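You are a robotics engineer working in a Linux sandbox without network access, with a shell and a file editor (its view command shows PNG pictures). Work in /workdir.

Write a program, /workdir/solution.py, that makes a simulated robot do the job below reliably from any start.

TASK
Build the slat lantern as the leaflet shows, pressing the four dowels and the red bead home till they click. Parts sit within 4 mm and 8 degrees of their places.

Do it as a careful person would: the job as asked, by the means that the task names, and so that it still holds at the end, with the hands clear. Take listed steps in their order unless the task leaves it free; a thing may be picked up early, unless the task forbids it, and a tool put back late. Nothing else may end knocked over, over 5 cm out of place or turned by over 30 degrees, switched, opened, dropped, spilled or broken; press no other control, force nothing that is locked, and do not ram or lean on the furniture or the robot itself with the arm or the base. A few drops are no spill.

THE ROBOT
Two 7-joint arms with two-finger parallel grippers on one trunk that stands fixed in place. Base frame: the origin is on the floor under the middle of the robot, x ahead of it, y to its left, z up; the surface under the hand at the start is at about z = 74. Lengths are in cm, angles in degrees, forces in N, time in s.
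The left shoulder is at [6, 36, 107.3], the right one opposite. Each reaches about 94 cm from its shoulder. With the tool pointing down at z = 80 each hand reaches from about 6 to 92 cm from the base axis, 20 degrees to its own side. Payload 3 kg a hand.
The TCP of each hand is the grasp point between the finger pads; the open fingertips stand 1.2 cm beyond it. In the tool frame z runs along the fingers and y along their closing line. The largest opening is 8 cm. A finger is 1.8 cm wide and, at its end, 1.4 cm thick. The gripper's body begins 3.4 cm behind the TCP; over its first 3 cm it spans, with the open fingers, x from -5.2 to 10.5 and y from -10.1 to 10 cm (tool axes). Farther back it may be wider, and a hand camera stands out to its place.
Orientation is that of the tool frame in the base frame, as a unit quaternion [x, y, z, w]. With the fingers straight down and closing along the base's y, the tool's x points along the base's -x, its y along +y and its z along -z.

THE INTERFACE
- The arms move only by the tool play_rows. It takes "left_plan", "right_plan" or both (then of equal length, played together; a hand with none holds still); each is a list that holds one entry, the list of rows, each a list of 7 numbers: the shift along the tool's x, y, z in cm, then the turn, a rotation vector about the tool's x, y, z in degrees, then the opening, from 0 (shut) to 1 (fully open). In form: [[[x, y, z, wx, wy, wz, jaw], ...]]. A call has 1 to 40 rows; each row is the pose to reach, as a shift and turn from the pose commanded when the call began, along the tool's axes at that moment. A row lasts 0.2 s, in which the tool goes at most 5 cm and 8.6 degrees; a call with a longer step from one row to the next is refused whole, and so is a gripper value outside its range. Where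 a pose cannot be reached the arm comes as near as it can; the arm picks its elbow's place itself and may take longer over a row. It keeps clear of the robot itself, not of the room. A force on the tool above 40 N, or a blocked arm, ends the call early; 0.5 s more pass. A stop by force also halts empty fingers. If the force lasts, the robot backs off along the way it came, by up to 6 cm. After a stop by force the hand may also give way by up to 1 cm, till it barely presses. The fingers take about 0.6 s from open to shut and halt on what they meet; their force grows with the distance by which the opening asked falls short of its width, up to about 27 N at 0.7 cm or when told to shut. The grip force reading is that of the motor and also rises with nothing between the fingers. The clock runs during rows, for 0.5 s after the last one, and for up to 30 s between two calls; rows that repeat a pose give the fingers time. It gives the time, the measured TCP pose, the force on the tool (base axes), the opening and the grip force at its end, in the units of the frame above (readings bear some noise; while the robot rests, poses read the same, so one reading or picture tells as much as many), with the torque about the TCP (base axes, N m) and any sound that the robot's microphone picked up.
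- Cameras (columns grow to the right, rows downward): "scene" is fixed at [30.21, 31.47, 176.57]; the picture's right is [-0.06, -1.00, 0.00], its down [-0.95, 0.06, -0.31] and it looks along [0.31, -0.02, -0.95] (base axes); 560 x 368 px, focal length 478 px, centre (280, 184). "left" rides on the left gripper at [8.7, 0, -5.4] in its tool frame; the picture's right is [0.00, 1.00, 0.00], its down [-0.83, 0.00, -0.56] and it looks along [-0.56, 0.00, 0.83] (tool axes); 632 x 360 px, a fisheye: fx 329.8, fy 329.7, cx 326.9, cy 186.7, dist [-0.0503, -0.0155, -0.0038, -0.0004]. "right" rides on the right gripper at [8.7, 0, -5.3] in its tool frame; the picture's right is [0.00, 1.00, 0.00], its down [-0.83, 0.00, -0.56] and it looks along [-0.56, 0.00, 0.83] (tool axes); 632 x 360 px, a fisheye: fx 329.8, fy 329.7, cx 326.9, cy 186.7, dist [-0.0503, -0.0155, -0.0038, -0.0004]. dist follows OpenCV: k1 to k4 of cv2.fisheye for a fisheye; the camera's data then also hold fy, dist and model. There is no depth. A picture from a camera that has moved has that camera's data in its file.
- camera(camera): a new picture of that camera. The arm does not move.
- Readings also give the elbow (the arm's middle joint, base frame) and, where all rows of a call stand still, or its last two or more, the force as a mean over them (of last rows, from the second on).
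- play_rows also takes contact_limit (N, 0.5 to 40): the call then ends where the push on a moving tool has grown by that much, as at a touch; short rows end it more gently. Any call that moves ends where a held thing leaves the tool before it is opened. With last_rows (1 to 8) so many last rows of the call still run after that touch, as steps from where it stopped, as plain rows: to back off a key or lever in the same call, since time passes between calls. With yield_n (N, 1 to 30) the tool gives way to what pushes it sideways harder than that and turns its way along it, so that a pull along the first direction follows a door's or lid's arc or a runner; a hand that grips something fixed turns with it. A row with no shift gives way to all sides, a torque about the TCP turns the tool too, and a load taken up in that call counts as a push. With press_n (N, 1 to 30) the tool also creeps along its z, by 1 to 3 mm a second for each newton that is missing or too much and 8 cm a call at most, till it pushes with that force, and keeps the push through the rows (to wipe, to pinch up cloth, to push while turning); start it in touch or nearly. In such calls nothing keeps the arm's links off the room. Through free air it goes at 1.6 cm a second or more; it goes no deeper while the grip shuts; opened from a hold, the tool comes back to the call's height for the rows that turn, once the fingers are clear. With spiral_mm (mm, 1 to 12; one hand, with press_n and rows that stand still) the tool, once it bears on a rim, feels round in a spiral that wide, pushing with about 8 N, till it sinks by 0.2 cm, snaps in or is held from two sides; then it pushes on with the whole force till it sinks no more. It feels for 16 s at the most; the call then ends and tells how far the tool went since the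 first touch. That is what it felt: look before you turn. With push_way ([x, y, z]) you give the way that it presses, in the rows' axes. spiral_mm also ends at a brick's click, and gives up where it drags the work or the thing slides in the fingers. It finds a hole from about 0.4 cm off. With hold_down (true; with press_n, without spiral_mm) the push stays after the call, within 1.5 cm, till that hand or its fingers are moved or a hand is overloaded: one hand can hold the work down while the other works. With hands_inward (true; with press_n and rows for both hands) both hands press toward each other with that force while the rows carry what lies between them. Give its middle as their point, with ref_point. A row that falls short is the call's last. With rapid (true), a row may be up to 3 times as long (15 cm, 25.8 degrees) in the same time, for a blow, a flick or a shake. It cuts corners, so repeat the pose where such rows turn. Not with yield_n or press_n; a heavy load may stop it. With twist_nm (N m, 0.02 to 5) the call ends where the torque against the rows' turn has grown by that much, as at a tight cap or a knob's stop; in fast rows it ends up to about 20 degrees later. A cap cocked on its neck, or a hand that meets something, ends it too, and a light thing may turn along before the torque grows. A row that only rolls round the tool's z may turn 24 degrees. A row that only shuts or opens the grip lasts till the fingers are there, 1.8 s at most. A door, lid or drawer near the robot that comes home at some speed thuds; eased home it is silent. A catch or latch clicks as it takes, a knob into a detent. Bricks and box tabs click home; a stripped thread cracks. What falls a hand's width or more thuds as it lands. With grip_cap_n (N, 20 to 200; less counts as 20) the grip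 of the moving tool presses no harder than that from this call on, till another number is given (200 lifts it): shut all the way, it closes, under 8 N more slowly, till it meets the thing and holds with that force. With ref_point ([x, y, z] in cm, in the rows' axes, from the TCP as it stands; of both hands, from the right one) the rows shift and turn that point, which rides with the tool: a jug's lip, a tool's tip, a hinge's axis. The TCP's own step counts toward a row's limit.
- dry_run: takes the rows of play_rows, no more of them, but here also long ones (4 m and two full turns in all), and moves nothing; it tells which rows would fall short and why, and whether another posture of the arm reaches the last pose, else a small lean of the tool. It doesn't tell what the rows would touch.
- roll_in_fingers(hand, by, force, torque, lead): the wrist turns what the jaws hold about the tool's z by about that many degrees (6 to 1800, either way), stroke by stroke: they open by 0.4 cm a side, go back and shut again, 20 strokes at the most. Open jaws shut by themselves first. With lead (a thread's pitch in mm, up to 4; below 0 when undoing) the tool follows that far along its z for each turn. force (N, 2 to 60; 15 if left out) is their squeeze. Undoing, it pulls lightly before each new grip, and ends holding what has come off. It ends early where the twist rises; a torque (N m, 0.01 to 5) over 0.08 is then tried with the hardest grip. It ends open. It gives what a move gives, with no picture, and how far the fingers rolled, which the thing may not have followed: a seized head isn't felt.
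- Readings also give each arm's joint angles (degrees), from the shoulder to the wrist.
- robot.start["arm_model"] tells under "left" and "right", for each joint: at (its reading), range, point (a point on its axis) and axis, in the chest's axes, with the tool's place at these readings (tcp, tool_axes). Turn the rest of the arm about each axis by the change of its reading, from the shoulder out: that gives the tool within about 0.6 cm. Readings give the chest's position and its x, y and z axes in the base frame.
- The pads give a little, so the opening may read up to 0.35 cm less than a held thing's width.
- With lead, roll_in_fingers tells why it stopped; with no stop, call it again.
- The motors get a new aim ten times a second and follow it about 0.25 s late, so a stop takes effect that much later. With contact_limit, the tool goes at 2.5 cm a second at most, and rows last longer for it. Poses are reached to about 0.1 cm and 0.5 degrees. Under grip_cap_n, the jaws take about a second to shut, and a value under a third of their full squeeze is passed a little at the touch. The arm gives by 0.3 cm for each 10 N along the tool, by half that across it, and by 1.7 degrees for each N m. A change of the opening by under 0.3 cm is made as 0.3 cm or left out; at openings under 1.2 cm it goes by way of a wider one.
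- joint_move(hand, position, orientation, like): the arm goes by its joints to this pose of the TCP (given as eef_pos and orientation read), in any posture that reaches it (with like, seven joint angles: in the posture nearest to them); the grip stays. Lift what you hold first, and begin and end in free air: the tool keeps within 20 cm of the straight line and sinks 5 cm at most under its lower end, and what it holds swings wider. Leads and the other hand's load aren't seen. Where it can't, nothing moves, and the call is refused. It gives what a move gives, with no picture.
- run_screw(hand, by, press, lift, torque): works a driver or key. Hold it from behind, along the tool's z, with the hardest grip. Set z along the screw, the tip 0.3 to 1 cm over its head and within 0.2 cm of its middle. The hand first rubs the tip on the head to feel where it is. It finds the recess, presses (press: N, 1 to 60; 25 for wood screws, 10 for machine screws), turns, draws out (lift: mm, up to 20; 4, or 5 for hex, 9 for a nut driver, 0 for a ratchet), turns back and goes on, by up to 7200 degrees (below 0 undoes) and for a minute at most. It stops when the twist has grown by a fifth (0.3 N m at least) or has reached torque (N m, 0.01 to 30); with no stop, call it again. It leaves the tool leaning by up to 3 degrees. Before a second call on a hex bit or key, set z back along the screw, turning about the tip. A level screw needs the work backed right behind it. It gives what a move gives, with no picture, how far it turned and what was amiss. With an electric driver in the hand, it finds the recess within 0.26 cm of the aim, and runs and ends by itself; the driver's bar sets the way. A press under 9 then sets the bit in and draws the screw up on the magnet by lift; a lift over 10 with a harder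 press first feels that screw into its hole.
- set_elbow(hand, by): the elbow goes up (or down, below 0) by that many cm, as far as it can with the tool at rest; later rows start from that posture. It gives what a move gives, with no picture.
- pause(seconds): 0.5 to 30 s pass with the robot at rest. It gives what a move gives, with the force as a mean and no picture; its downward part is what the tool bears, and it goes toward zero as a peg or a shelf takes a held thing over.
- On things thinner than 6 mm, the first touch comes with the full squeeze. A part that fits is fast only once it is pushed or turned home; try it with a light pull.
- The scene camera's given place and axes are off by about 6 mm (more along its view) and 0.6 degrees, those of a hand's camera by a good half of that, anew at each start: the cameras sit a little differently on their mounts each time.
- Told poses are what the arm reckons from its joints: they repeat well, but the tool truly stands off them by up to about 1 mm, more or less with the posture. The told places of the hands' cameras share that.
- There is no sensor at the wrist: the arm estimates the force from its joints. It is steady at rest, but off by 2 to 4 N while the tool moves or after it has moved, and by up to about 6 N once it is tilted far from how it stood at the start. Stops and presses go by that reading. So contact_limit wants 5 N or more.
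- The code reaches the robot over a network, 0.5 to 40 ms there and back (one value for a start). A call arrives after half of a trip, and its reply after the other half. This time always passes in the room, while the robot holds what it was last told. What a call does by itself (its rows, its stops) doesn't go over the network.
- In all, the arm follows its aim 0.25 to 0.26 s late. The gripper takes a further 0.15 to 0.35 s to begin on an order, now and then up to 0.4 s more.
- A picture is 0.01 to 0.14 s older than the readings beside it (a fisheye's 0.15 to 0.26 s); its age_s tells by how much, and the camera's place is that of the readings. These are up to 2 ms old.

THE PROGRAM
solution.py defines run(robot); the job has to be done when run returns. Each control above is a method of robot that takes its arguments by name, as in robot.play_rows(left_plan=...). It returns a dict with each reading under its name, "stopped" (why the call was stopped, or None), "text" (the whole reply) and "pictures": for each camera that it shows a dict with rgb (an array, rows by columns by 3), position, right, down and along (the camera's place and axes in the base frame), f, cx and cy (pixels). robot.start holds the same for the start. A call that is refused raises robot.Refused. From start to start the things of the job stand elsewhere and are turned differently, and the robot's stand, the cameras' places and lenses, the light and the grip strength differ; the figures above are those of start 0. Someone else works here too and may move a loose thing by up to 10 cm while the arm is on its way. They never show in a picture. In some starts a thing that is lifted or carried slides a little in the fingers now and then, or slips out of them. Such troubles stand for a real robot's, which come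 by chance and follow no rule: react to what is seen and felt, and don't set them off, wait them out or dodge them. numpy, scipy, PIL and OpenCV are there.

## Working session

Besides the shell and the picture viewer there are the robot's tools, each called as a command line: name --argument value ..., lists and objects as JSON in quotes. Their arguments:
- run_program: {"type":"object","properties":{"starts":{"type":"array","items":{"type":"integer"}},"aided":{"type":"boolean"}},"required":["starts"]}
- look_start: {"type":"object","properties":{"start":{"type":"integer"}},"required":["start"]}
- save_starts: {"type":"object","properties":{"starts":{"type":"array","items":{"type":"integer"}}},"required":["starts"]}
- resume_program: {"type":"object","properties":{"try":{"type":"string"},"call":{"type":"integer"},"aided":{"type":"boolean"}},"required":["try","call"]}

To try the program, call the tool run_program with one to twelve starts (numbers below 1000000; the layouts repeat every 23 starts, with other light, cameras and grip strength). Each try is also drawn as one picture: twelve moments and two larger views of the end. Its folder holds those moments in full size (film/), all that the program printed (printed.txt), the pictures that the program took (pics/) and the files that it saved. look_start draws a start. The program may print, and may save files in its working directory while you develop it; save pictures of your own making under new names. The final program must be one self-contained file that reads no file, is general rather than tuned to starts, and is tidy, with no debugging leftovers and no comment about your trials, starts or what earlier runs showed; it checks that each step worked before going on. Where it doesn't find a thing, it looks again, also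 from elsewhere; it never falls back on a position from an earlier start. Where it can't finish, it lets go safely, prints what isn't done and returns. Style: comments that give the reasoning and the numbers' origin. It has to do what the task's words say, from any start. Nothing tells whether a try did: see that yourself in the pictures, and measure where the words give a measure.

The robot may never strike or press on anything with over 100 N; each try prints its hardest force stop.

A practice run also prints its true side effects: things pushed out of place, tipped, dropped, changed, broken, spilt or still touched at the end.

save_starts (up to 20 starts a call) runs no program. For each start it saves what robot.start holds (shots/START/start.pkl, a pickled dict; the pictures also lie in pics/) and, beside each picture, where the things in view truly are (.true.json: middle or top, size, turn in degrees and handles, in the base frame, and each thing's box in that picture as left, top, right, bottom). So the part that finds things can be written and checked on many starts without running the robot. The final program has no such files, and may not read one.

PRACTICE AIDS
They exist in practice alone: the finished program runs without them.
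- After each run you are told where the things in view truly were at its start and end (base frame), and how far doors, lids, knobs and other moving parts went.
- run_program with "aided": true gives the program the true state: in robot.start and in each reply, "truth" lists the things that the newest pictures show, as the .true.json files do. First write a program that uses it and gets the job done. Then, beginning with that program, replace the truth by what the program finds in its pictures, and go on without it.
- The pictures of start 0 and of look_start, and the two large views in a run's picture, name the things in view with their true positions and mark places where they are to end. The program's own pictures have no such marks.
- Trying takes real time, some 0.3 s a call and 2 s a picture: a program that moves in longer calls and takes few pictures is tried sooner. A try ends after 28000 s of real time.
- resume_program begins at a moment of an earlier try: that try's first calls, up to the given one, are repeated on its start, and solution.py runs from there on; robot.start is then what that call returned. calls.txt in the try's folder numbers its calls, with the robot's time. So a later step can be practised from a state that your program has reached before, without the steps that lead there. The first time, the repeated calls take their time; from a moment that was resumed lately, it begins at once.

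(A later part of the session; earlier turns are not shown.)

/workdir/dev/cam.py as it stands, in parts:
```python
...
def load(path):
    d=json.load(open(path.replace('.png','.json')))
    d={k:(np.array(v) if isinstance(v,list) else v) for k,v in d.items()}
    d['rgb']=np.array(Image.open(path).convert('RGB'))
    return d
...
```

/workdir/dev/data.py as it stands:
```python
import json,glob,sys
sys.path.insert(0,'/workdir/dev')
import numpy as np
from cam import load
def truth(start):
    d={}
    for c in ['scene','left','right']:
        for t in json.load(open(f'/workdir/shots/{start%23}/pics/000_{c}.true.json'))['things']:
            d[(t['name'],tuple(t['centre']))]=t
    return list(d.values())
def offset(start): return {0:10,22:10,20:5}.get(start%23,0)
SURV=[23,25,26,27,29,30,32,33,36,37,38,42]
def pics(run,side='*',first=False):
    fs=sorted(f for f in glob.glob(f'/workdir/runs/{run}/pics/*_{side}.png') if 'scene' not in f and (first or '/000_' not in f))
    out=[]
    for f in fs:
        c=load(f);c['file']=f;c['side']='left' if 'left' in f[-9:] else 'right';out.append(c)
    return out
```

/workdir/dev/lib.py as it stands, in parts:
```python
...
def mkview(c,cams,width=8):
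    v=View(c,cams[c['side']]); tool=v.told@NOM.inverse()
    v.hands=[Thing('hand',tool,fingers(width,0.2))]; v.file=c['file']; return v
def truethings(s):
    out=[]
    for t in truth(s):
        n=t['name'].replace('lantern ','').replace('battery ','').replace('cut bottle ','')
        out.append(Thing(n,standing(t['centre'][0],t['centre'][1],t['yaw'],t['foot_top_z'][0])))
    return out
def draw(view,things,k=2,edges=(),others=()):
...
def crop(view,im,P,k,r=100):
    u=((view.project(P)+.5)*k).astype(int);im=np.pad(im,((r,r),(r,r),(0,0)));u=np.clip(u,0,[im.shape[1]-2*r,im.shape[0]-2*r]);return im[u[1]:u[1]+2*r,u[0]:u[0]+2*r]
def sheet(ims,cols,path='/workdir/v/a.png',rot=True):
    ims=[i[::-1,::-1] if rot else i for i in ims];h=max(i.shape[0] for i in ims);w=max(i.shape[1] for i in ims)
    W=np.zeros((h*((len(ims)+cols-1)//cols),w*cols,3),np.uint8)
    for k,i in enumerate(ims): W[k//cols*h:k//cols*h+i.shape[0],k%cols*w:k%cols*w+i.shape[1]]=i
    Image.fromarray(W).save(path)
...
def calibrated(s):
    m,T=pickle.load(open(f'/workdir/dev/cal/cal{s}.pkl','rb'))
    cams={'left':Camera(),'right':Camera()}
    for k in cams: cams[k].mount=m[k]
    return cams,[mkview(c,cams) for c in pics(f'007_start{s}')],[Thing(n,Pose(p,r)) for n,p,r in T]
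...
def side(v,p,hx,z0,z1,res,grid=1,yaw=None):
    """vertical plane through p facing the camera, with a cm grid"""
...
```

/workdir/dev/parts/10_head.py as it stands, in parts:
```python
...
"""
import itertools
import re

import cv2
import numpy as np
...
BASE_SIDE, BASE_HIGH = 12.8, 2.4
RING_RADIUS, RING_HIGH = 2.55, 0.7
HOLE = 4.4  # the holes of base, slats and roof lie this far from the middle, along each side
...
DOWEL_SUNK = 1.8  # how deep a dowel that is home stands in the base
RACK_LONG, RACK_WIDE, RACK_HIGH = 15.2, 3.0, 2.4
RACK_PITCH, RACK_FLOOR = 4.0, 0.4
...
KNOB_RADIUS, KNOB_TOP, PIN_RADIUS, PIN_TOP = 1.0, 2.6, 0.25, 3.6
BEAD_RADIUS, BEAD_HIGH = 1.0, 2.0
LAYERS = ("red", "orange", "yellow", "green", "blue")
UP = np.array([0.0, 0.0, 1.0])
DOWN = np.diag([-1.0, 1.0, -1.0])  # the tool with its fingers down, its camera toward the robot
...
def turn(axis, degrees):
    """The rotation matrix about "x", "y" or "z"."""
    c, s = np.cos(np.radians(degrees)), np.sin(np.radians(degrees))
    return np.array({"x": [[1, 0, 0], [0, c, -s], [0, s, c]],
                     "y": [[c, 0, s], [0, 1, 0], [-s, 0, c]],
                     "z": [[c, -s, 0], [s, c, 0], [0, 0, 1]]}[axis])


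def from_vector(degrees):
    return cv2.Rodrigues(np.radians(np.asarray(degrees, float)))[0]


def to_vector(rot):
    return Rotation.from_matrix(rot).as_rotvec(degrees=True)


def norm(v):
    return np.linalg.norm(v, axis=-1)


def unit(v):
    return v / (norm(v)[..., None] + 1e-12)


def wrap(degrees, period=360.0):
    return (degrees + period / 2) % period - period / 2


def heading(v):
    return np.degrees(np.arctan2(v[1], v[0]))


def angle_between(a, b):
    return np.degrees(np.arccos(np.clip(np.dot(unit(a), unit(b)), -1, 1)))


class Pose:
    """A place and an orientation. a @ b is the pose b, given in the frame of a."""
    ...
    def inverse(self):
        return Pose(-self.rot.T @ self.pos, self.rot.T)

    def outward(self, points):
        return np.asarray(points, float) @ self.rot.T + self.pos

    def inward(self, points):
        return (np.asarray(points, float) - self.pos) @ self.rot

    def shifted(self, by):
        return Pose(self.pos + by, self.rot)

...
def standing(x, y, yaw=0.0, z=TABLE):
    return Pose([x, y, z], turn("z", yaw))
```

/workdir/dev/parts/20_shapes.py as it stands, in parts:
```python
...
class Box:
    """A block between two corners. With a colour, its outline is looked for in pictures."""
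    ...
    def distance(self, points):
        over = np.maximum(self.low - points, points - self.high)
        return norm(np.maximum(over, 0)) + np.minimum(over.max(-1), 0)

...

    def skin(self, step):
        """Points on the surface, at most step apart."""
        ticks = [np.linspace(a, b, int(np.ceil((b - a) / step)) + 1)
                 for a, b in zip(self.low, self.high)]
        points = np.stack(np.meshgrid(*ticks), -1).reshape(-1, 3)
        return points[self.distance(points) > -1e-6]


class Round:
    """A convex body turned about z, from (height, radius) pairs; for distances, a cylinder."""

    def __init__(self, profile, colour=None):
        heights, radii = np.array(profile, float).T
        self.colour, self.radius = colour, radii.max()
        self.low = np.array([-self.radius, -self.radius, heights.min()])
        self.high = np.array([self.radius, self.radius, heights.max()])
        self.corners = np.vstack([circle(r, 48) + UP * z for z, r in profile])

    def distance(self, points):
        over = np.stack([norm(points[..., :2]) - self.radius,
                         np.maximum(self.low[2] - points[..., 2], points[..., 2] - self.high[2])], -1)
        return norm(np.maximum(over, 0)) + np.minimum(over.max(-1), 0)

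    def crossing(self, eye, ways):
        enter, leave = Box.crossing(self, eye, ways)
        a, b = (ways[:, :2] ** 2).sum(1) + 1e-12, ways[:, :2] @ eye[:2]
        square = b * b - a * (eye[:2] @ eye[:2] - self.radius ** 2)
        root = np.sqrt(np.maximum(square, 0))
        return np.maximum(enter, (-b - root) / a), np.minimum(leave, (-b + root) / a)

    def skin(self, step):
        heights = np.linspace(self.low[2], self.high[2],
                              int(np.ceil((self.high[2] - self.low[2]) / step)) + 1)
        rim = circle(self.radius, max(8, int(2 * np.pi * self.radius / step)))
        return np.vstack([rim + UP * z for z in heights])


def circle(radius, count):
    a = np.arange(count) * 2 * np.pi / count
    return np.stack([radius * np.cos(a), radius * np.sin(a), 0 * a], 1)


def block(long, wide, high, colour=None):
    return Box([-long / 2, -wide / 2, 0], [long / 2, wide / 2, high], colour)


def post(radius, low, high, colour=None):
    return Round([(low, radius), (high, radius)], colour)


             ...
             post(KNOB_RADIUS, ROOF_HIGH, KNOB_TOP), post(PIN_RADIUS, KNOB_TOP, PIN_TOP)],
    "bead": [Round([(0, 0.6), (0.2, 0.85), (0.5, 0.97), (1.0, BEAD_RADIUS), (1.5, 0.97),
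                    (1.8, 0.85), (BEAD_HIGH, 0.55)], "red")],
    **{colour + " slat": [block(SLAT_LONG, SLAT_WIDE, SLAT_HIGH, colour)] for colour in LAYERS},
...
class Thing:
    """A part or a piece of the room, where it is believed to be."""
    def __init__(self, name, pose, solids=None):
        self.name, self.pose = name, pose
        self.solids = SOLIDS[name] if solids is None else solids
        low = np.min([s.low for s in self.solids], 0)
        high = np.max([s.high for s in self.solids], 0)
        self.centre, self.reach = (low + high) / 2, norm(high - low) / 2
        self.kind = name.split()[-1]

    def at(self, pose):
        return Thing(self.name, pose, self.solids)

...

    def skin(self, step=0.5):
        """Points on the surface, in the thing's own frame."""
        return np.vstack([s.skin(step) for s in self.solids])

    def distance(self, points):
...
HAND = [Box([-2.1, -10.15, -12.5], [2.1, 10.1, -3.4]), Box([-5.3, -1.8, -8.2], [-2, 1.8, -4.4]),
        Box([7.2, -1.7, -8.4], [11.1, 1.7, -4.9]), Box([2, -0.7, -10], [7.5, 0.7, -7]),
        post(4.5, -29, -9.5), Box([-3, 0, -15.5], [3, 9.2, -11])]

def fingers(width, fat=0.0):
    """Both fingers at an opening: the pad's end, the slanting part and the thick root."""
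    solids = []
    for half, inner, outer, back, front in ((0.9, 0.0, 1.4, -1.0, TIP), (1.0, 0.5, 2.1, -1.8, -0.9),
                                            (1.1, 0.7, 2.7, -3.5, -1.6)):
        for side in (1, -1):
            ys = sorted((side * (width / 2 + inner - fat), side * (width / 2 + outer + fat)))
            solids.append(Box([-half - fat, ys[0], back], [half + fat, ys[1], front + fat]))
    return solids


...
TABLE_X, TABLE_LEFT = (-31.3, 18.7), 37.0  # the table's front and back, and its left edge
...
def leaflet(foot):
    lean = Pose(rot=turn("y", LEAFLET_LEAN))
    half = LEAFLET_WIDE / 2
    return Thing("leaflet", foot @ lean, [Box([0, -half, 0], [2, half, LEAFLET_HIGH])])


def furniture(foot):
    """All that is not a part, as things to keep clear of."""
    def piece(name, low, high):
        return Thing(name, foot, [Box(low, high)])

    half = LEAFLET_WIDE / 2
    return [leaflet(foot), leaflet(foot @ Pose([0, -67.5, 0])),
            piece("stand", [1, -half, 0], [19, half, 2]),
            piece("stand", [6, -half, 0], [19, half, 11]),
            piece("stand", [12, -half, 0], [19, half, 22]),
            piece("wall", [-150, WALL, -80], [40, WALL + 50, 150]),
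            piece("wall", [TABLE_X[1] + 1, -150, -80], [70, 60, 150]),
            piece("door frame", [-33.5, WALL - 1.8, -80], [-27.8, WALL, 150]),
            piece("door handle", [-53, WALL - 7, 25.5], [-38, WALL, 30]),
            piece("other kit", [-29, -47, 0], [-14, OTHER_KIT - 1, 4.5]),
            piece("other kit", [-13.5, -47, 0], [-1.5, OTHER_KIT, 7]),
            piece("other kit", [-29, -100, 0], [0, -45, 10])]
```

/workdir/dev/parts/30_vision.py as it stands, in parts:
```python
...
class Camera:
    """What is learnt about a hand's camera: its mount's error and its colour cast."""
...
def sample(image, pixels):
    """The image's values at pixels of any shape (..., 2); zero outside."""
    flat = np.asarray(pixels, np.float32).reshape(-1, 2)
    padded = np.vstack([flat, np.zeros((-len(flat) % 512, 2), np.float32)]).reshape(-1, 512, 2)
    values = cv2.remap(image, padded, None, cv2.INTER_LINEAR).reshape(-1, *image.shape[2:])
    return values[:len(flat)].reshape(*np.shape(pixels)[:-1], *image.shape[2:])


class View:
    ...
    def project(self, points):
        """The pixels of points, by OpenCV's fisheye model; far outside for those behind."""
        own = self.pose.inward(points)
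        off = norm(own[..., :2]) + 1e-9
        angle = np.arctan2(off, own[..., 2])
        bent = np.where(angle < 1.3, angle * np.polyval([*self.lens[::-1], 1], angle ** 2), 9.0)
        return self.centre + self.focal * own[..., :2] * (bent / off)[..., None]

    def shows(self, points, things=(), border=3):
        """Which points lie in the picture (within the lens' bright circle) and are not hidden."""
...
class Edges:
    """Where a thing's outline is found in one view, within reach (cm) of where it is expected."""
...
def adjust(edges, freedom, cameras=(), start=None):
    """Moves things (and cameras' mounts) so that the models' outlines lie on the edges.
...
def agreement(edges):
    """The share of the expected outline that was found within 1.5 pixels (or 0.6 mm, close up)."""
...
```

View /workdir/v/a.png

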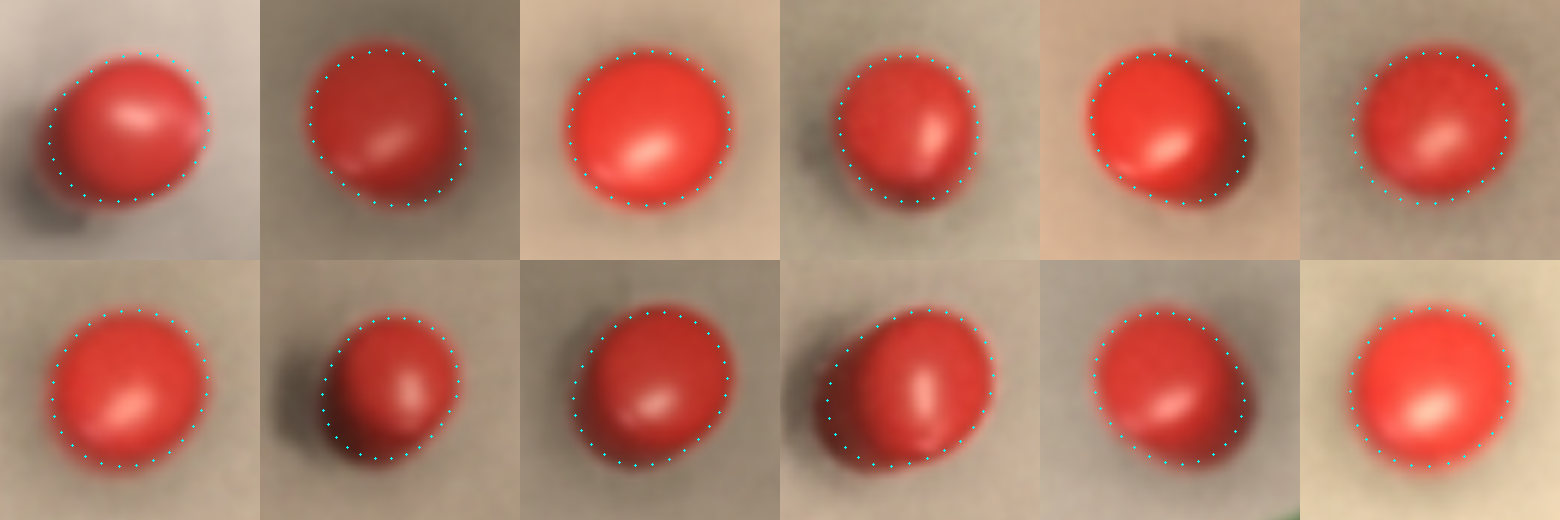

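```bash
cd /workdir && python3 - <<'EOF'
import re
p='dev/parts/10_head.py';s=open(p).read()
s=s.replace("15.2, 3.0, 2.4","15.2, 2.9, 2.35").replace("BEAD_RADIUS, BEAD_HIGH = 1.0, 2.0","BEAD_RADIUS, BEAD_HIGH = 1.05, 2.0").replace("RING_RADIUS, RING_HIGH = 2.55, 0.7","RING_RADIUS, RING_HIGH = 2.5, 0.7")
s=s.replace("import itertools\nimport re\n","import itertools\nimport re\nfrom functools import cached_property, lru_cache\n")
s+='''


def tool(pos, yaw=0.0, pitch=0.0):
    """A pose of the tool. A pitch about its closing line lowers the camera and tilts its view up."""
    return Pose(pos, turn("z", yaw) @ turn("y", -pitch) @ DOWN)


def frame(pos, z, x):
    """The pose with this z axis whose x axis lies toward x."""
    z = unit(z)
    x = unit(x - z * np.dot(x, z))
    return Pose(pos, np.array([x, np.cross(z, x), z]).T)


def swing(a, b):
    """The shortest turn, as a rotation vector, that takes the direction a to the direction b."""
    return unit(np.cross(a, b)) * angle_between(a, b)
'''
open(p,'w').write(s)
p='dev/parts/20_shapes.py';s=open(p).read()
s=s.replace('''    def skin(self, step):
        """Points on the surface, at most step apart."""
        ticks = [np.linspace(a, b, int(np.ceil((b - a) / step)) + 1)
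                 for a, b in zip(self.low, self.high)]
        points = np.stack(np.meshgrid(*ticks), -1).reshape(-1, 3)
        return points[self.distance(points) > -1e-6]
''','''    def ticks(self):
        """Marks along each axis, 0.5 cm apart, or wider on a large solid."""
        step = max(0.5, norm(self.high - self.low) / 22)
        return [np.linspace(a, b, int(np.ceil((b - a) / step)) + 1)
                for a, b in zip(self.low, self.high)]

    @cached_property
    def skin(self):
        points = np.stack(np.meshgrid(*self.ticks()), -1).reshape(-1, 3)
        return points[self.distance(points) > -1e-6]
''')
s=s.replace("class Round:","class Round(Box):")
s=s.replace('''    def skin(self, step):
        heights = np.linspace(self.low[2], self.high[2],
                              int(np.ceil((self.high[2] - self.low[2]) / step)) + 1)
        rim = circle(self.radius, max(8, int(2 * np.pi * self.radius / step)))
        return np.vstack([rim + UP * z for z in heights])
''','''    @cached_property
    def skin(self):
        across, _, heights = self.ticks()
        return np.vstack([circle(self.radius, 3 * len(across)) + UP * z for z in heights])
''')
s=s.replace('''        low = np.min([s.low for s in self.solids], 0)
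        high = np.max([s.high for s in self.solids], 0)
        self.centre, self.reach = (low + high) / 2, norm(high - low) / 2
''','''        self.low = np.min([s.low for s in self.solids], 0)
        self.high = np.max([s.high for s in self.solids], 0)
        self.centre, self.reach = (self.low + self.high) / 2, norm(self.high - self.low) / 2
''')
s=s.replace('''    def skin(self, step=0.5):
        """Points on the surface, in the thing's own frame."""
        return np.vstack([s.skin(step) for s in self.solids])
''','''    def skin(self):
        """Points on the surface."""
        return self.pose.outward(np.vstack([s.skin for s in self.solids]))
''')
s=s.replace('''Round([(0, 0.6), (0.2, 0.85), (0.5, 0.97), (1.0, BEAD_RADIUS), (1.5, 0.97),
                    (1.8, 0.85), (BEAD_HIGH, 0.55)], "red")''','''Round([(0, 0.65), (0.2, 0.9), (0.5, 1.02), (1.0, BEAD_RADIUS), (1.4, 1.0),
                    (1.75, 0.82), (BEAD_HIGH, 0.45)], "red")''')
s=s.replace("def fingers(width, fat=0.0):","@lru_cache(maxsize=256)\ndef fingers(width, fat=0.0):")
s=s.replace('''    return [leaflet(foot), leaflet(foot @ Pose([0, -67.5, 0])),
''','''    return [leaflet(foot), leaflet(foot @ Pose([0, -67.5, 0])),
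            piece("table", [TABLE_X[0] - 1, -150, -10], [70, 60, 0]),
''')
s+='''


class Space:
    """What a hand has to keep clear of: loose things as points, large ones as solids."""

    def __init__(self, loose, large):
        self.loose, self.large = list(loose), list(large)
        skins = [t.skin() for t in self.loose]
        self.points = np.vstack(skins + [np.zeros((0, 3))])
        self.owners = np.repeat(np.arange(len(skins)), [len(s) for s in skins])

    def touched(self, body, margin):
        """The things that a body comes nearer to than margin."""
        own = body.pose.inward(self.points)
        near = np.flatnonzero(((own > body.low - margin) & (own < body.high + margin)).all(1))
        found = set()
        if len(near):
            owners = self.owners[near[body.distance(self.points[near]) < margin]]
            found = {self.loose[i] for i in set(owners)}
        close = [t for t in self.large if t.distance(body.middle) < body.reach + margin]
        if close:
            skin = body.skin()
            found |= {t for t in close if t.distance(skin).min() < margin}
        return found
'''
open(p,'w').write(s)
EOF
cat > dev/parts/40_arms.py <<'EOF'
# ---------------------------------------------------------------------------------------------
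# The arms
# ---------------------------------------------------------------------------------------------
# From the arm's model: the wrist joint lies 20.7 behind the TCP and 8.8 off the tool's axis, on
# the shoulder's side. Upper arm and forearm span 71.9 when straight; at 71 the elbow still bends
# by 18 degrees.
WRIST_BACK, WRIST_OFF = 20.7, 8.8
UPPER_ARM, FOREARM, STRETCH = 32.66, 39.28, 71.0
# The last joint goes from -209 to 119. Near its ends the arm swings its elbow out, toward the wall.
ROLL_MIDDLE, ROLL_PLAY = -45.0, 140.0
ROW_TURN = 7.5  # of the 8.6 degrees that a row may turn


class Arm:
    """One arm: its readings, its shape and its moves. load is what it holds, in the tool frame."""

    def __init__(self, robot, side):
        self.robot, self.side = robot, side
        self.sign = 1 if side == "left" else -1
        self.shoulder = np.array([6.0, 36.0 * self.sign, 107.3])
        self.camera, self.load, self.jaw = Camera(), None, 1.0
        # The wrist's housing stands out by 12.5 toward the other arm and by 6.5 on the outer side.
        low, high = sorted((6.5 * self.sign, -12.5 * self.sign))
        self.wrist_shape = [Box([-6, low, -6], [6, high, 6])]
        self.forearm_shape = [Box([-5, low, 5], [5, high, 28])]
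        self.note(robot.start)

    def note(self, reply):
        def reading(name):
            return np.array(reply[f"{self.side}_{name}"], float)

        self.pose = Pose(reading("eef_pos"), Rotation.from_quat(reading("orientation")).as_matrix())
        self.width, self.force = float(reading("width")), reading("wrist_force")
        self.joints, self.elbow = reading("joint angles"), reading("elbow")
        self.text = reply["text"]

    # --- geometry ---
    def wrist(self, pose):
        """The frame of the wrist joint: z along the tool, x toward the shoulder."""
        on_axis = frame(pose.outward([0, 0, -WRIST_BACK]), pose.rot[:, 2], self.shoulder - pose.pos)
        return on_axis @ Pose([WRIST_OFF, 0, 0])

    def roll(self, pose):
        """The last joint's angle at a pose, from the middle of its range."""
        own = self.wrist(pose).rot.T @ pose.rot[:, 0]
        return wrap(-self.sign * heading(own) - ROLL_MIDDLE)

    def spare(self, pose):
        """How much farther the arm could stretch than it has to."""
        return STRETCH - norm(self.wrist(pose).pos - self.shoulder)

    def reaches(self, pose):
        return self.spare(pose) >= 0 and abs(self.roll(pose)) <= ROLL_PLAY

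    def drawn_in(self, pose):
        """The pose, shifted toward the shoulder as far as it takes to reach it."""
        while self.spare(pose) < 0:
            pose = pose.shifted(0.5 * unit((self.shoulder - pose.pos) * [1, 1, 0]))
        return pose

    def body(self, pose):
        """Hand, wrist and forearm at a pose, with the elbow up."""
        wrist = self.wrist(pose)
        chord = frame(wrist.pos, self.shoulder - wrist.pos, UP)
        span = norm(self.shoulder - wrist.pos)
        rise = np.arccos(min((FOREARM ** 2 + span ** 2 - UPPER_ARM ** 2) / (2 * FOREARM * span), 1))
        forearm = chord @ Pose(rot=turn("y", np.degrees(rise)))
        return [Thing("hand", pose, HAND), Thing("wrist", wrist, self.wrist_shape),
                Thing("forearm", forearm, self.forearm_shape)]

    def finger_pair(self, pose=None, width=None, fat=0.0):
        width = self.width if width is None else width
        return Thing("fingers", pose or self.pose, fingers(round(width, 1), fat))

    def carried(self, pose=None):
        return self.load.at((pose or self.pose) @ self.load.pose)

    def line(self, start, goal, pace):
        """Poses from start to goal, pace apart, with half steps at both ends.

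        The turn about the vertical goes the way round that the last joint allows.
        """
        leans = [swing(-UP, p.rot[:, 2]) for p in (start, goal)]
        yaws = []
        for pose, lean in zip((start, goal), leans):
            middle = heading(pose.pos - self.shoulder) + self.sign * ROLL_MIDDLE
            yaws.append(middle + wrap(heading((from_vector(-lean) @ pose.rot @ DOWN)[:, 0]) - middle))
        turned = abs(yaws[1] - yaws[0]) + norm(leans[1] - leans[0])
        count = int(np.ceil(max(norm(goal.pos - start.pos) / pace, turned / ROW_TURN, 1)))
        shares = [*((np.arange(count) + 0.5) / count), 1.0]
        return [Pose(start.pos + s * (goal.pos - start.pos),
                     from_vector(leans[0] + s * (leans[1] - leans[0]))
                     @ turn("z", yaws[0] + s * (yaws[1] - yaws[0])) @ DOWN) for s in shares]

    # --- moves ---
    def play(self, poses, **options):
        """Goes through poses; gives the reason of a stop, or None.

        Rows are reckoned from the measured pose: in free air it is the commanded one, and after a
        stop or a press it is all that is known.
        """
        while poses:
            back, rows = self.pose.inverse(), []
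            for pose in poses[:40]:
                step = back @ pose
                rows.append([*map(float, step.pos), *map(float, to_vector(step.rot)), self.jaw])
                if norm(rows[-1][3:6]) > 165:  # a rotation vector flips over at 180 degrees
                    break
            poses = poses[len(rows):]
            reply = self.robot.play_rows(**{self.side + "_plan": [rows]}, **options)
            self.note(reply)
            if reply["stopped"]:
                return reply["stopped"]
        return None

    def move(self, *goals, pace=3.5, settle=0, **options):
        """Goes along straight lines; settle is a number of rows to stand still for at the end."""
        poses = [self.pose]
        for goal in goals:
            poses += self.line(poses[-1], goal, pace)
        return self.play(poses[1:] + poses[-1:] * settle, **options)

    def set_fingers(self, width, **options):
        """Opens to a width; 0 shuts them."""
        self.jaw = float(np.clip(width / 8, 0, 1))
        self.play([self.pose] * 3, **options)

    def picture(self):
        return self.robot.camera(camera=self.side)["pictures"][self.side]
EOF
cat > /tmp/t.py <<'EOF'
import sys,time; sys.path.insert(0,'/workdir/dev')
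from lib import *
class R: pass
for s in (0,4,22):
    r=R();r.start=pickle.load(open(f'/workdir/shots/{s}/start.pkl','rb'))
    for side in('left','right'):
        a=Arm(r,side);print(side,a.joints,a.roll(a.pose)+ROLL_MIDDLE,a.wrist(a.pose).pos,a.spare(a.pose),a.body(a.pose)[2].pose.outward([0,0,FOREARM]),a.elbow,a.body(a.pose)[2].pose.rot[:,1],a.body(a.pose)[1].pose.rot[:,1])
a=Arm(r,'left');print(a.roll(tool([65,30,100],90))+ROLL_MIDDLE)
EOF
python3 /tmp/t.py; cat runs/006_start1/pics/005_left.json
```

```text
left [-24.3 -22.7   1.1 149.4   0.5  53.3 -23.6] -23.138334687793247 [ 34.648  48.242 123.31 ] 35.97303474942988 [  1.796  34.204 139.638] [  1.88  34.   139.59] [-0.393  0.92   0.   ] [-0.393  0.92   0.   ]
right [ 30.9  16.1   5.  103.3  -1.6  60.8  36.5] 35.50614875724875 [ 50.208  -4.617 123.784] 14.334732004032809 [ 19.605 -26.342 135.377] [ 19.91 -26.81 135.38] [-0.579  0.815  0.   ] [-0.579  0.815  0.001]
left [ -3.5  -3.6  -0.1 126.8   0.   56.9  -3.7] -3.695763957266564 [ 48.827  38.68  125.26 ] 24.482117105190042 [ 12.235  36.39  139.357] [ 12.2  36.4 139.4] [-0.062  0.998  0.   ] [-0.062  0.998  0.   ]
right [-27.1 -18.8   0.6 146.1   0.3  52.8 -26.7] -26.51009414226064 [ 35.675 -50.802 123.21 ] 34.21887643169083 [  3.844 -34.925 139.871] [  3.89 -34.78 139.9 ] [0.446 0.895 0.   ] [0.446 0.895 0.   ]
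left [  5.3 -48.   -9.8 160.5  -7.9  67.3   1.9] -5.064811844617253 [ 26.808  37.928 127.19 ] 42.15068247263912 [-11.567  34.372 134.785] [-11.81  39.1  134.5 ] [-0.092  0.996  0.   ] [-0.092  0.996  0.   ]
right [ 29.7  12.4   5.5 108.7  -1.4  58.9  35.7] 34.80127436999851 [ 48.684  -6.332 123.61 ] 16.51969207523939 [ 18.186 -27.53  136.394] [ 18.5  -28.01 136.39] [-0.571  0.821  0.   ] [-0.571  0.821  0.   ]
95.80672690553735
{"position": [65.01, 33.01, 88.49], "right": [-0.0012, 1.0, 0.0006], "down": [1.0, 0.0012, 0.0032], "along": [0.0032, 0.0006, -1.0], "f": 329.8, "cx": 326.9, "cy": 186.7, "fy": 329.7, "dist": [-0.0503, -0.0155, -0.0038, -0.0004], "model": "fisheye", "age_s": 0.229}
```

```bash
cd /workdir && cat > /tmp/t.py <<'EOF'
import sys,time; sys.path.insert(0,'/workdir/dev')
from lib import *
ims=[]
for s in (23,27,33):
    cams,V,T=calibrated(s);o=offset(s)
    F=furniture(standing(83.3,15+o))
    for v in (V[0],V[1],V[7]):
        im=draw(v,[F[0]],1)
        for P in ([[x,52+o,74] for x in range(52,102)]+[[52,y+o,74] for y in range(-30,52)]+[[102,y+o,74] for y in range(-30,52)]):
            P=np.array([P],float)
            if v.shows(P)[0]: cv2.circle(im,tuple(v.project(P)[0].round().astype(int)),1,(255,0,255),-1)
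        ims.append(im)
sheet(ims,3)
EOF
python3 /tmp/t.py
```

```text
(no output)
```

View /workdir/v/a.png

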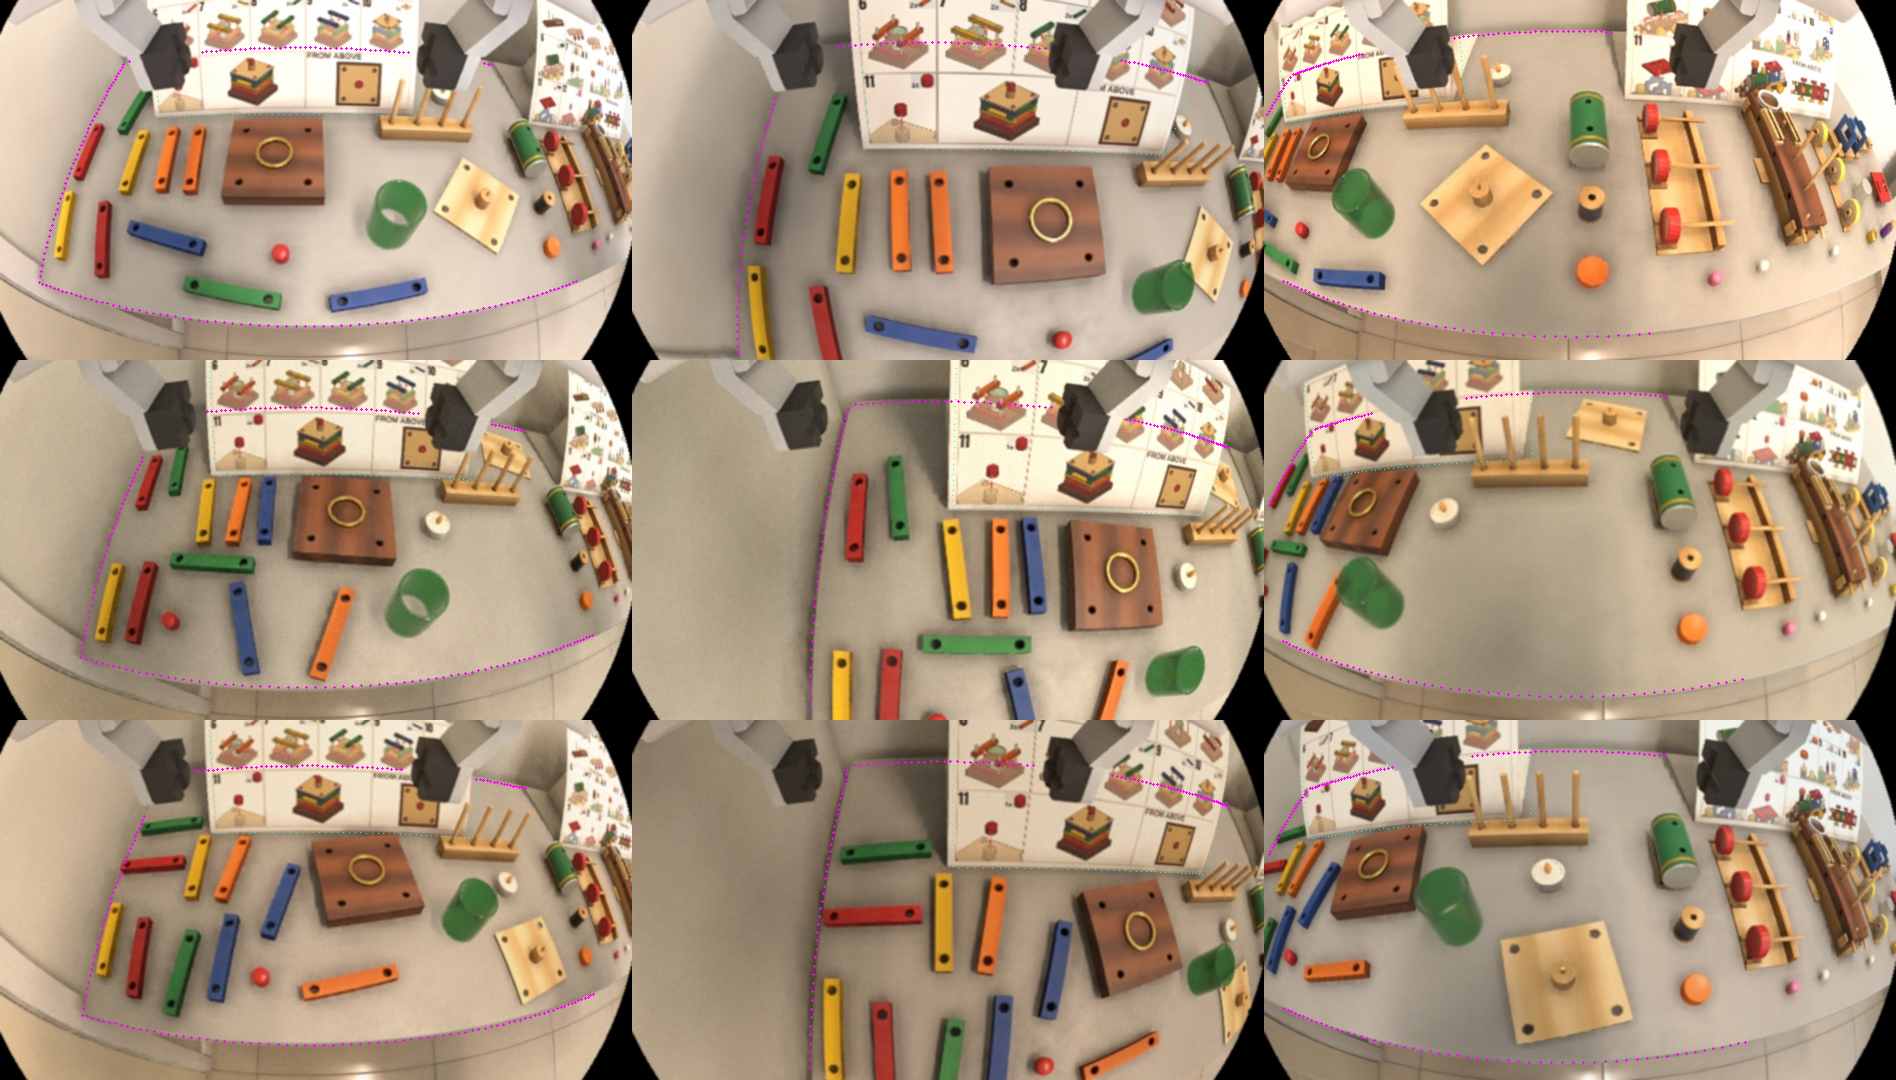

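```bash
cd /workdir && cat > dev/parts/50_finding.py <<'EOF'
# ---------------------------------------------------------------------------------------------
# Finding things
# ---------------------------------------------------------------------------------------------
def find_leaflet(views):
    """The middle of the leaflet's foot: where its border is brightest against its surroundings."""
    def border(inset):
        half, up = LEAFLET_WIDE / 2 - inset, np.linspace(2, 14, 9)
        sides = [np.stack([0 * up, 0 * up + y, up], 1) for y in (-half, half)]
        foot = [[0, y, inset] for y in np.linspace(-19, 19, 18)]
        return leaflet(Pose()).pose.outward(np.vstack([*sides, foot]))

    def contrast(feet, inset):
        total, count = 0, 0
        for view in views:
            inner, outer = (feet[:, None] + border(d) for d in (inset, -inset))
            seen = (view.shows(inner.reshape(-1, 3)) & view.shows(outer.reshape(-1, 3))).reshape(len(feet), -1)
            white = view.colour("white")
            rise = sample(white, view.project(inner)) - sample(white, view.project(outer))
            total, count = total + (np.clip(rise, -1, 1) * seen).sum(1), count + seen.sum(1)
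        return total / np.maximum(count, 24)

    # The first search covers all places from which the parts in front of it could be reached.
    best = np.array([82.0, 16.0, TABLE])
    for long, wide, step in ((14, 24, 0.7), (1, 1, 0.1)):
        feet = best + np.mgrid[-long:long:step, -wide:wide:step, 0:1].reshape(3, -1).T
        scores = contrast(feet, max(step, 0.3))
        best = feet[np.argmax(scores)]
    return Pose(best) if scores.max() > 0.3 else None


# How each kind is sought from above: its colour, the height at which it is cut, and the length
# and width of that cut (no width: a disc).
LOOKS = {"base": ("brown", BASE_HIGH, BASE_SIDE, BASE_SIDE),
         "roof": ("wood", ROOF_HIGH, ROOF_SIDE, ROOF_SIDE),
         "rack": ("wood", RACK_HIGH, RACK_LONG, RACK_WIDE),
         "shade": ("glass", SHADE_HIGH / 2, 2 * SHADE_RADIUS, None),
         **{c + " slat": (c, SLAT_HIGH, SLAT_LONG, SLAT_WIDE) for c in LAYERS},
         "tea light": ("white", LIGHT_HIGH, 2 * LIGHT_RADIUS, None),
         "bead": ("red", SLAT_HIGH, 2 * BEAD_RADIUS, None)}
CELL = 1 / 3


def stencil(long, wide, yaw):
    """A filter that gives the mean within a shape less the mean over a band around it."""
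    half = int((np.hypot(long, wide or 0) / 2 + 1.5) / CELL)
    points = np.mgrid[-half:half + 1, -half:half + 1, 0:1].transpose(1, 2, 3, 0)[:, :, 0] * CELL
    shape = block(long, wide, 99) if wide else post(long / 2, 0, 99)
    out = shape.distance(points @ turn("z", yaw) + 50 * UP)
    inside, band = np.clip(0.5 - out / CELL, 0, 1), (out > 0.35) & (out < 1.2)
    return (inside / inside.sum() - band / band.sum()).astype(np.float32)


class Overview:
    """The table as seen from above, put together from several views."""

    def __init__(self, views, foot):
        self.views, self.foot, self.cuts = views, foot, {}
        cells = np.mgrid[TABLE_X[0] - 3:TABLE_X[1] + 2:CELL, OTHER_KIT - 3:TABLE_LEFT + 3:CELL, 0:1]
        self.grid = foot.outward(cells.transpose(1, 2, 3, 0)[:, :, 0])

    def sheet(self, colour, height):
        """The colour's map on a level plane; near and steep views count most."""
        if height not in self.cuts:
            points, cut = self.grid.reshape(-1, 3) + height * UP, []
            for view in self.views:
                ray = view.pose.pos - points
                weight = view.shows(points, [leaflet(self.foot)]) * (ray[:, 2] / norm(ray) ** 2) ** 2
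                cut.append((view.project(points), weight))
            self.cuts[height] = cut
        total = sum(weight * sample(view.colour(colour), pixels)
                    for view, (pixels, weight) in zip(self.views, self.cuts[height]))
        weights = sum(weight for _, weight in self.cuts[height])
        sheet = np.where(weights > 0, total / (weights + 1e-12), np.median(total / (weights + 1e-12)))
        return sheet.reshape(self.grid.shape[:2]).astype(np.float32)

    def guesses(self, name, known):
        """Likely poses of a kind of thing, the best first, away from the known things."""
        colour, height, long, wide = LOOKS[name]
        sheet = self.sheet(colour, height)
        yaws = np.arange(0, 90 if wide == long else 180, 5) if wide else [0]
        scores = np.array([cv2.filter2D(sheet, -1, stencil(long, wide, yaw)) for yaw in yaws])
        score, own = scores.max(0), self.foot.inward(self.grid)
        score[(own[..., 1] < OTHER_KIT) | (own[..., 0] < TABLE_X[0])] = 0
        score[(own[..., 0] > -0.5) & (np.abs(own[..., 1]) < LEAFLET_WIDE / 2)] = 0
        for thing in known:
            score[thing.distance(self.grid + 0.2 * UP) < 0.5] = 0
        for _ in range(6):
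            cell = np.unravel_index(np.argmax(score), score.shape)
            if score[cell] < 0.22:
                return
            guess = Thing(name, standing(*self.grid[cell][:2], yaws[np.argmax(scores[:, cell[0], cell[1]])]))
            yield guess
            score[guess.distance(self.grid + 0.2 * UP) < 0.8] = 0


def best_views(thing, views, others, count=5):
    """The nearest views that show much of a thing."""
    def shown(view):
        return view.shows(thing.skin()[::7], [t for t in others if t is not thing]).mean() > 0.45

    return sorted(filter(shown, views), key=lambda v: norm(v.pose.pos - thing.middle))[:count]


def freedom_of(thing):
    """How a thing that stands on the table can be out of place."""
    return ROUND if isinstance(thing.solids[0], Round) else ON_TABLE


def has_flame(light, views):
    """Tells the tea light from other bright spots."""
    flame = light.pose.outward([[0, 0, z] for z in (2.1, 2.4, 2.7)])
    return np.mean([1 - sample(v.colour("grey"), v.project(flame)).mean() for v in views]) > 0.6


def find(names, views, foot, known):
    """Seeks one thing for each of the names; gives those that were found."""
    overview, found = Overview(views, foot), []
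    for name in (n for n in LOOKS if n in names):
        wanted = names.count(name)
        for guess in overview.guesses(name, [*known, *found]):
            others = [*known, *found, leaflet(foot)]
            seen_in = best_views(guess, views, others)
            if not seen_in or fit(guess, seen_in, freedom_of(guess), others, (1.0, 0.5, 0.3)) < 0.45:
                continue
            if any(t.distance(guess.middle) < 0.3 for t in [*known, *found]):
                continue
            if name == "tea light" and not has_flame(guess, seen_in):
                continue
            found.append(guess)
            wanted -= 1
            if not wanted:
                break
    return found


def calibrate(views, things):
    """Fits the cameras' mounts, together with the angular things, to views from several sides."""
    marks = [t for t in things if t.kind in ("base", "roof", "slat")]
    cameras = list({id(v.camera): v.camera for v in views}.values())
    for reach in (0.8, 0.4, 0.25):
        edges = [Edges(t, v, reach, things) for t in marks for v in views
                 if norm(t.middle - v.pose.pos) < 38]
        adjust(edges, {t: ON_TABLE for t in marks}, cameras)
EOF
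cat > /tmp/t.py <<'EOF'
import sys,time; sys.path.insert(0,'/workdir/dev')
from lib import *
NAMES=['base','roof','rack','shade','tea light','bead']+[c+' slat' for c in LAYERS]*2
for s in [int(a) for a in sys.argv[1:]]:
    cams={'left':Camera(),'right':Camera()}
    V=[mkview(c,cams) for c in pics(f'007_start{s}')]
    t0=time.time();foot=find_leaflet(V[:1]);t1=time.time()
    T=find(NAMES,V,foot,[]);t2=time.time()
    n0=len(T)
    calibrate(V,T);t3=time.time()
    miss=list(NAMES)
    for t in T: miss.remove(t.name)
    if miss: T+=find(miss,V,foot,T)
    ag={t:fit(t,best_views(t,V,T),freedom_of(t),T,(0.4,0.2)) for t in T}
    foot2=find_leaflet(V[:3])
    TT=truethings(s)+[Thing('rack',standing(79.5,-6.5+offset(s),90))]
    err=[]
    for t in TT:
        if t.name=='dowel':continue
        c=[q for q in T if q.name==t.name]
        e=min([norm(q.pose.pos-t.pose.pos) for q in c]+[99]);err.append(e)
        if e>.35: print('   bad',t.name,t.pose.pos,[q.pose.pos for q in c])
    print(s,foot.pos,foot2.pos,n0,miss,len(T),'err',np.mean(err).round(2),np.max(err).round(2),'minag',min(ag.values()).round(2),min(ag,key=ag.get).name,'bead',[q.pose.pos for q in T if q.name=='bead'],np.diff([t0,t1,t2,t3,time.time()]).round(1),flush=True)
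EOF
export OMP_NUM_THREADS=1 OPENBLAS_NUM_THREADS=1; (python3 /tmp/t.py 23 25 26 27 29 30 > /tmp/o1 2>&1 &  python3 /tmp/t.py 32 33 36 37 38 42 > /tmp/o2 2>&1; wait); cat /tmp/o1 /tmp/o2
```

```text
   bad shade [63.9 11.6 74. ] []
23 [83.5 26.  74. ] [83.6 26.  74. ] 15 ['shade'] 15 err 6.72 99.0 minag 0.83 rack bead [array([60.402, 24.808, 74.   ])] [0.2 4.3 1.5 1.8]
25 [83.3 16.4 74. ] [83.5 16.1 74. ] 16 [] 16 err 0.11 0.19 minag 0.72 shade bead [array([58.618,  3.928, 74.   ])] [0.2 4.8 2.5 1.6]
   bad shade [58.6  9.7 74. ] []
26 [84.3 18.7 74. ] [84.1 19.1 74. ] 12 ['base', 'rack', 'shade', 'orange slat'] 15 err 6.74 99.0 minag 0.76 rack bead [array([67.63 ,  4.885, 74.   ])] [0.2 5.1 1.4 3.8]
   bad shade [60.5  9.8 74. ] []
27 [82.9 15.6 74. ] [83.3 16.  74. ] 14 ['base', 'shade'] 15 err 6.77 99.0 minag 0.65 roof bead [array([58.825, 38.237, 74.   ])] [0.2 5.1 1.9 2.8]
29 [84.  15.8 74. ] [83.5 16.  74. ] 15 ['base'] 16 err 0.08 0.14 minag 0.77 rack bead [array([58.904, 11.044, 74.   ])] [0.2 4.6 1.7 1.7]
   bad shade [61.5  5.4 74. ] []
   bad green slat [75.9 41.7 74. ] [array([62.501, 36.928, 74.   ]), array([75.85 , 41.334, 74.   ])]
30 [83. 16. 74.] [83.5 15.8 74. ] 8 ['base', 'shade', 'tea light', 'bead', 'orange slat', 'blue slat', 'orange slat', 'blue slat'] 15 err 6.83 99.0 minag 0.68 rack bead [array([62.019, -2.942, 74.   ])] [0.2 4.9 1.1 4.4]
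32 [83.9 16.3 74. ] [83.6 16.  74. ] 14 ['shade', 'blue slat'] 16 err 0.17 0.31 minag 0.73 rack bead [array([64.733, -2.03 , 74.   ])] [0.2 4.5 1.5 2.2]
33 [84.  16.3 74. ] [83.6 15.8 74. ] 15 ['shade'] 16 err 0.16 0.24 minag 0.72 shade bead [array([59.684, 26.987, 74.   ])] [0.2 4.6 2.4 2.6]
36 [83.2 15.8 74. ] [83.4 15.8 74. ] 14 ['rack', 'shade'] 16 err 0.19 0.26 minag 0.58 shade bead [array([76.077,  4.723, 74.   ])] [0.2 5.6 3.  3. ]
   bad shade [72.6  1.1 74. ] []
37 [84.4 17.2 74. ] [84.1 17.1 74. ] 12 ['base', 'shade', 'tea light', 'bead'] 15 err 6.74 99.0 minag 0.67 rack bead [array([61.338,  4.456, 74.   ])] [0.4 6.1 2.5 3.7]
   bad shade [62.3  6.3 74. ] []
38 [83.5 15.9 74. ] [83.6 15.9 74. ] 15 ['shade'] 15 err 6.7 99.0 minag 0.79 rack bead [array([60.919, 13.576, 74.   ])] [0.2 4.4 2.1 2.6]
   bad shade [57.1  4.8 74. ] []
42 [83.3 15.6 74. ] [83.5 15.8 74. ] 13 ['shade', 'tea light', 'blue slat'] 15 err 6.71 99.0 minag 0.74 rack bead [array([70.567,  5.691, 74.   ])] [0.2 5.5 2.1 3.4]
```

```bash
cd /workdir && cat > /tmp/t.py <<'EOF'
import sys,time; sys.path.insert(0,'/workdir/dev')
from lib import *
ims=[]
for s in (23,26,37):
    cams,V,T=calibrated(s);o=offset(s);foot=standing(83.5,15.9+o)
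    ov=Overview(V,foot);t=[t for t in T if t.name=='shade'][0];oth=[q for q in T if q is not t]
    for g in ov.guesses('shade',[q for q in oth if q.kind!='slat']):
        p=g.pose.pos.copy();bv=best_views(g,V,oth);a=fit(g,bv,ROUND,oth,(1,.5,.3));print(s,t.pose.pos,p,g.pose.pos,a,[round(agreement([Edges(g,v,.2,oth)]),2) for v in bv])
    bv=best_views(t,V,oth)
    for v in bv[:3]:
        E=[Edges(t,v,.5,oth)];ims.append(crop(v,draw(v,[],3,E),t.middle,3,180))
    v=bv[0];ims.append(crop(v,cv2.resize(np.dstack([v.colour('glass')*255]*3).astype(np.uint8),None,fx=3,fy=3),t.middle,3,180))
    ims.append(V[0].rgb.astype(np.uint8)[:,136:496])
sheet(ims,5)
EOF
python3 /tmp/t.py
```

```text
23 [63.9 11.6 74. ] [80.867 49.933 74.   ] [81.474 50.727 74.   ] 0.06164383561643835 [np.float64(0.08), np.float64(0.05), np.float64(0.03), np.float64(0.11), np.float64(0.04)]
23 [63.9 11.6 74. ] [86.2   50.267 74.   ] [88.758 52.646 74.   ] 0.061224489795918366 [np.float64(0.09), np.float64(0.14), np.float64(0.04), np.float64(0.07), np.float64(0.0)]
23 [63.9 11.6 74. ] [55.533 27.933 74.   ] [56.382 27.35  74.   ] 0.05 [np.float64(0.02), np.float64(0.07), np.float64(0.05), np.float64(0.05), np.float64(0.1)]
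23 [63.9 11.6 74. ] [64.867 13.6   74.   ] [63.987 11.878 74.   ] 0.3079584775086505 [np.float64(0.21), np.float64(0.17), np.float64(0.11), np.float64(0.83), np.float64(0.26)]
23 [63.9 11.6 74. ] [85.867 49.933 74.   ] [88.419 52.593 74.   ] 0.08 [np.float64(0.08), np.float64(0.2), np.float64(0.04), np.float64(0.07), np.float64(0.06)]
23 [63.9 11.6 74. ] [55.533 32.6   74.   ] [54.623 33.002 74.   ] 0.05527638190954774 [np.float64(0.11), np.float64(0.0), np.float64(0.03), np.float64(0.11), np.float64(0.0)]
26 [58.6  9.7 74. ] [58.2 12.6 74. ] [58.499 10.739 74.   ] 0.13818181818181818 [np.float64(0.08), np.float64(0.19), np.float64(0.08), np.float64(0.23), np.float64(0.12)]
26 [58.6  9.7 74. ] [56.2   36.267 74.   ] [56.758 35.174 74.   ] 0.05917159763313609 [np.float64(0.08), np.float64(0.06), np.float64(0.09), np.float64(0.0), np.float64(0.06)]
26 [58.6  9.7 74. ] [61.533 35.933 74.   ] [61.355 35.28  74.   ] 0.07547169811320754 [np.float64(0.1), np.float64(0.06), np.float64(0.09), np.float64(0.03), np.float64(0.1)]
26 [58.6  9.7 74. ] [76.2   38.933 74.   ] [76.896 38.481 74.   ] 0.0851063829787234 [np.float64(0.18), np.float64(0.02), np.float64(0.1), np.float64(0.09), np.float64(0.03)]
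26 [58.6  9.7 74. ] [71.2   36.933 74.   ] [72.292 36.819 74.   ] 0.08823529411764706 [np.float64(0.08), np.float64(0.07), np.float64(0.12), np.float64(0.04), np.float64(0.11)]
37 [72.6  1.1 74. ] [81.867 42.6   74.   ] [82.144 42.785 74.   ] 0.054878048780487805 [np.float64(0.09), np.float64(0.0), np.float64(0.08), np.float64(0.12), np.float64(0.0)]
37 [72.6  1.1 74. ] [80.867 47.267 74.   ] [80.603 46.34  74.   ] 0.0 [np.float64(0.07), np.float64(0.0), np.float64(0.0), np.float64(0.06), np.float64(0.03)]
37 [72.6  1.1 74. ] [75.533  0.6   74.   ] [73.454  0.699 74.   ] 0.1274131274131274 [np.float64(0.08), np.float64(0.1), np.float64(0.04), np.float64(0.27), np.float64(0.16)]
37 [72.6  1.1 74. ] [61.867 34.933 74.   ] [61.906 34.418 74.   ] 0.08571428571428572 [np.float64(0.17), np.float64(0.09), np.float64(0.0), np.float64(0.09), np.float64(0.03)]
37 [72.6  1.1 74. ] [56.867 34.933 74.   ] [57.547 34.117 74.   ] 0.08241758241758242 [np.float64(0.16), np.float64(0.03), np.float64(0.1), np.float64(0.0), np.float64(0.15)]
```

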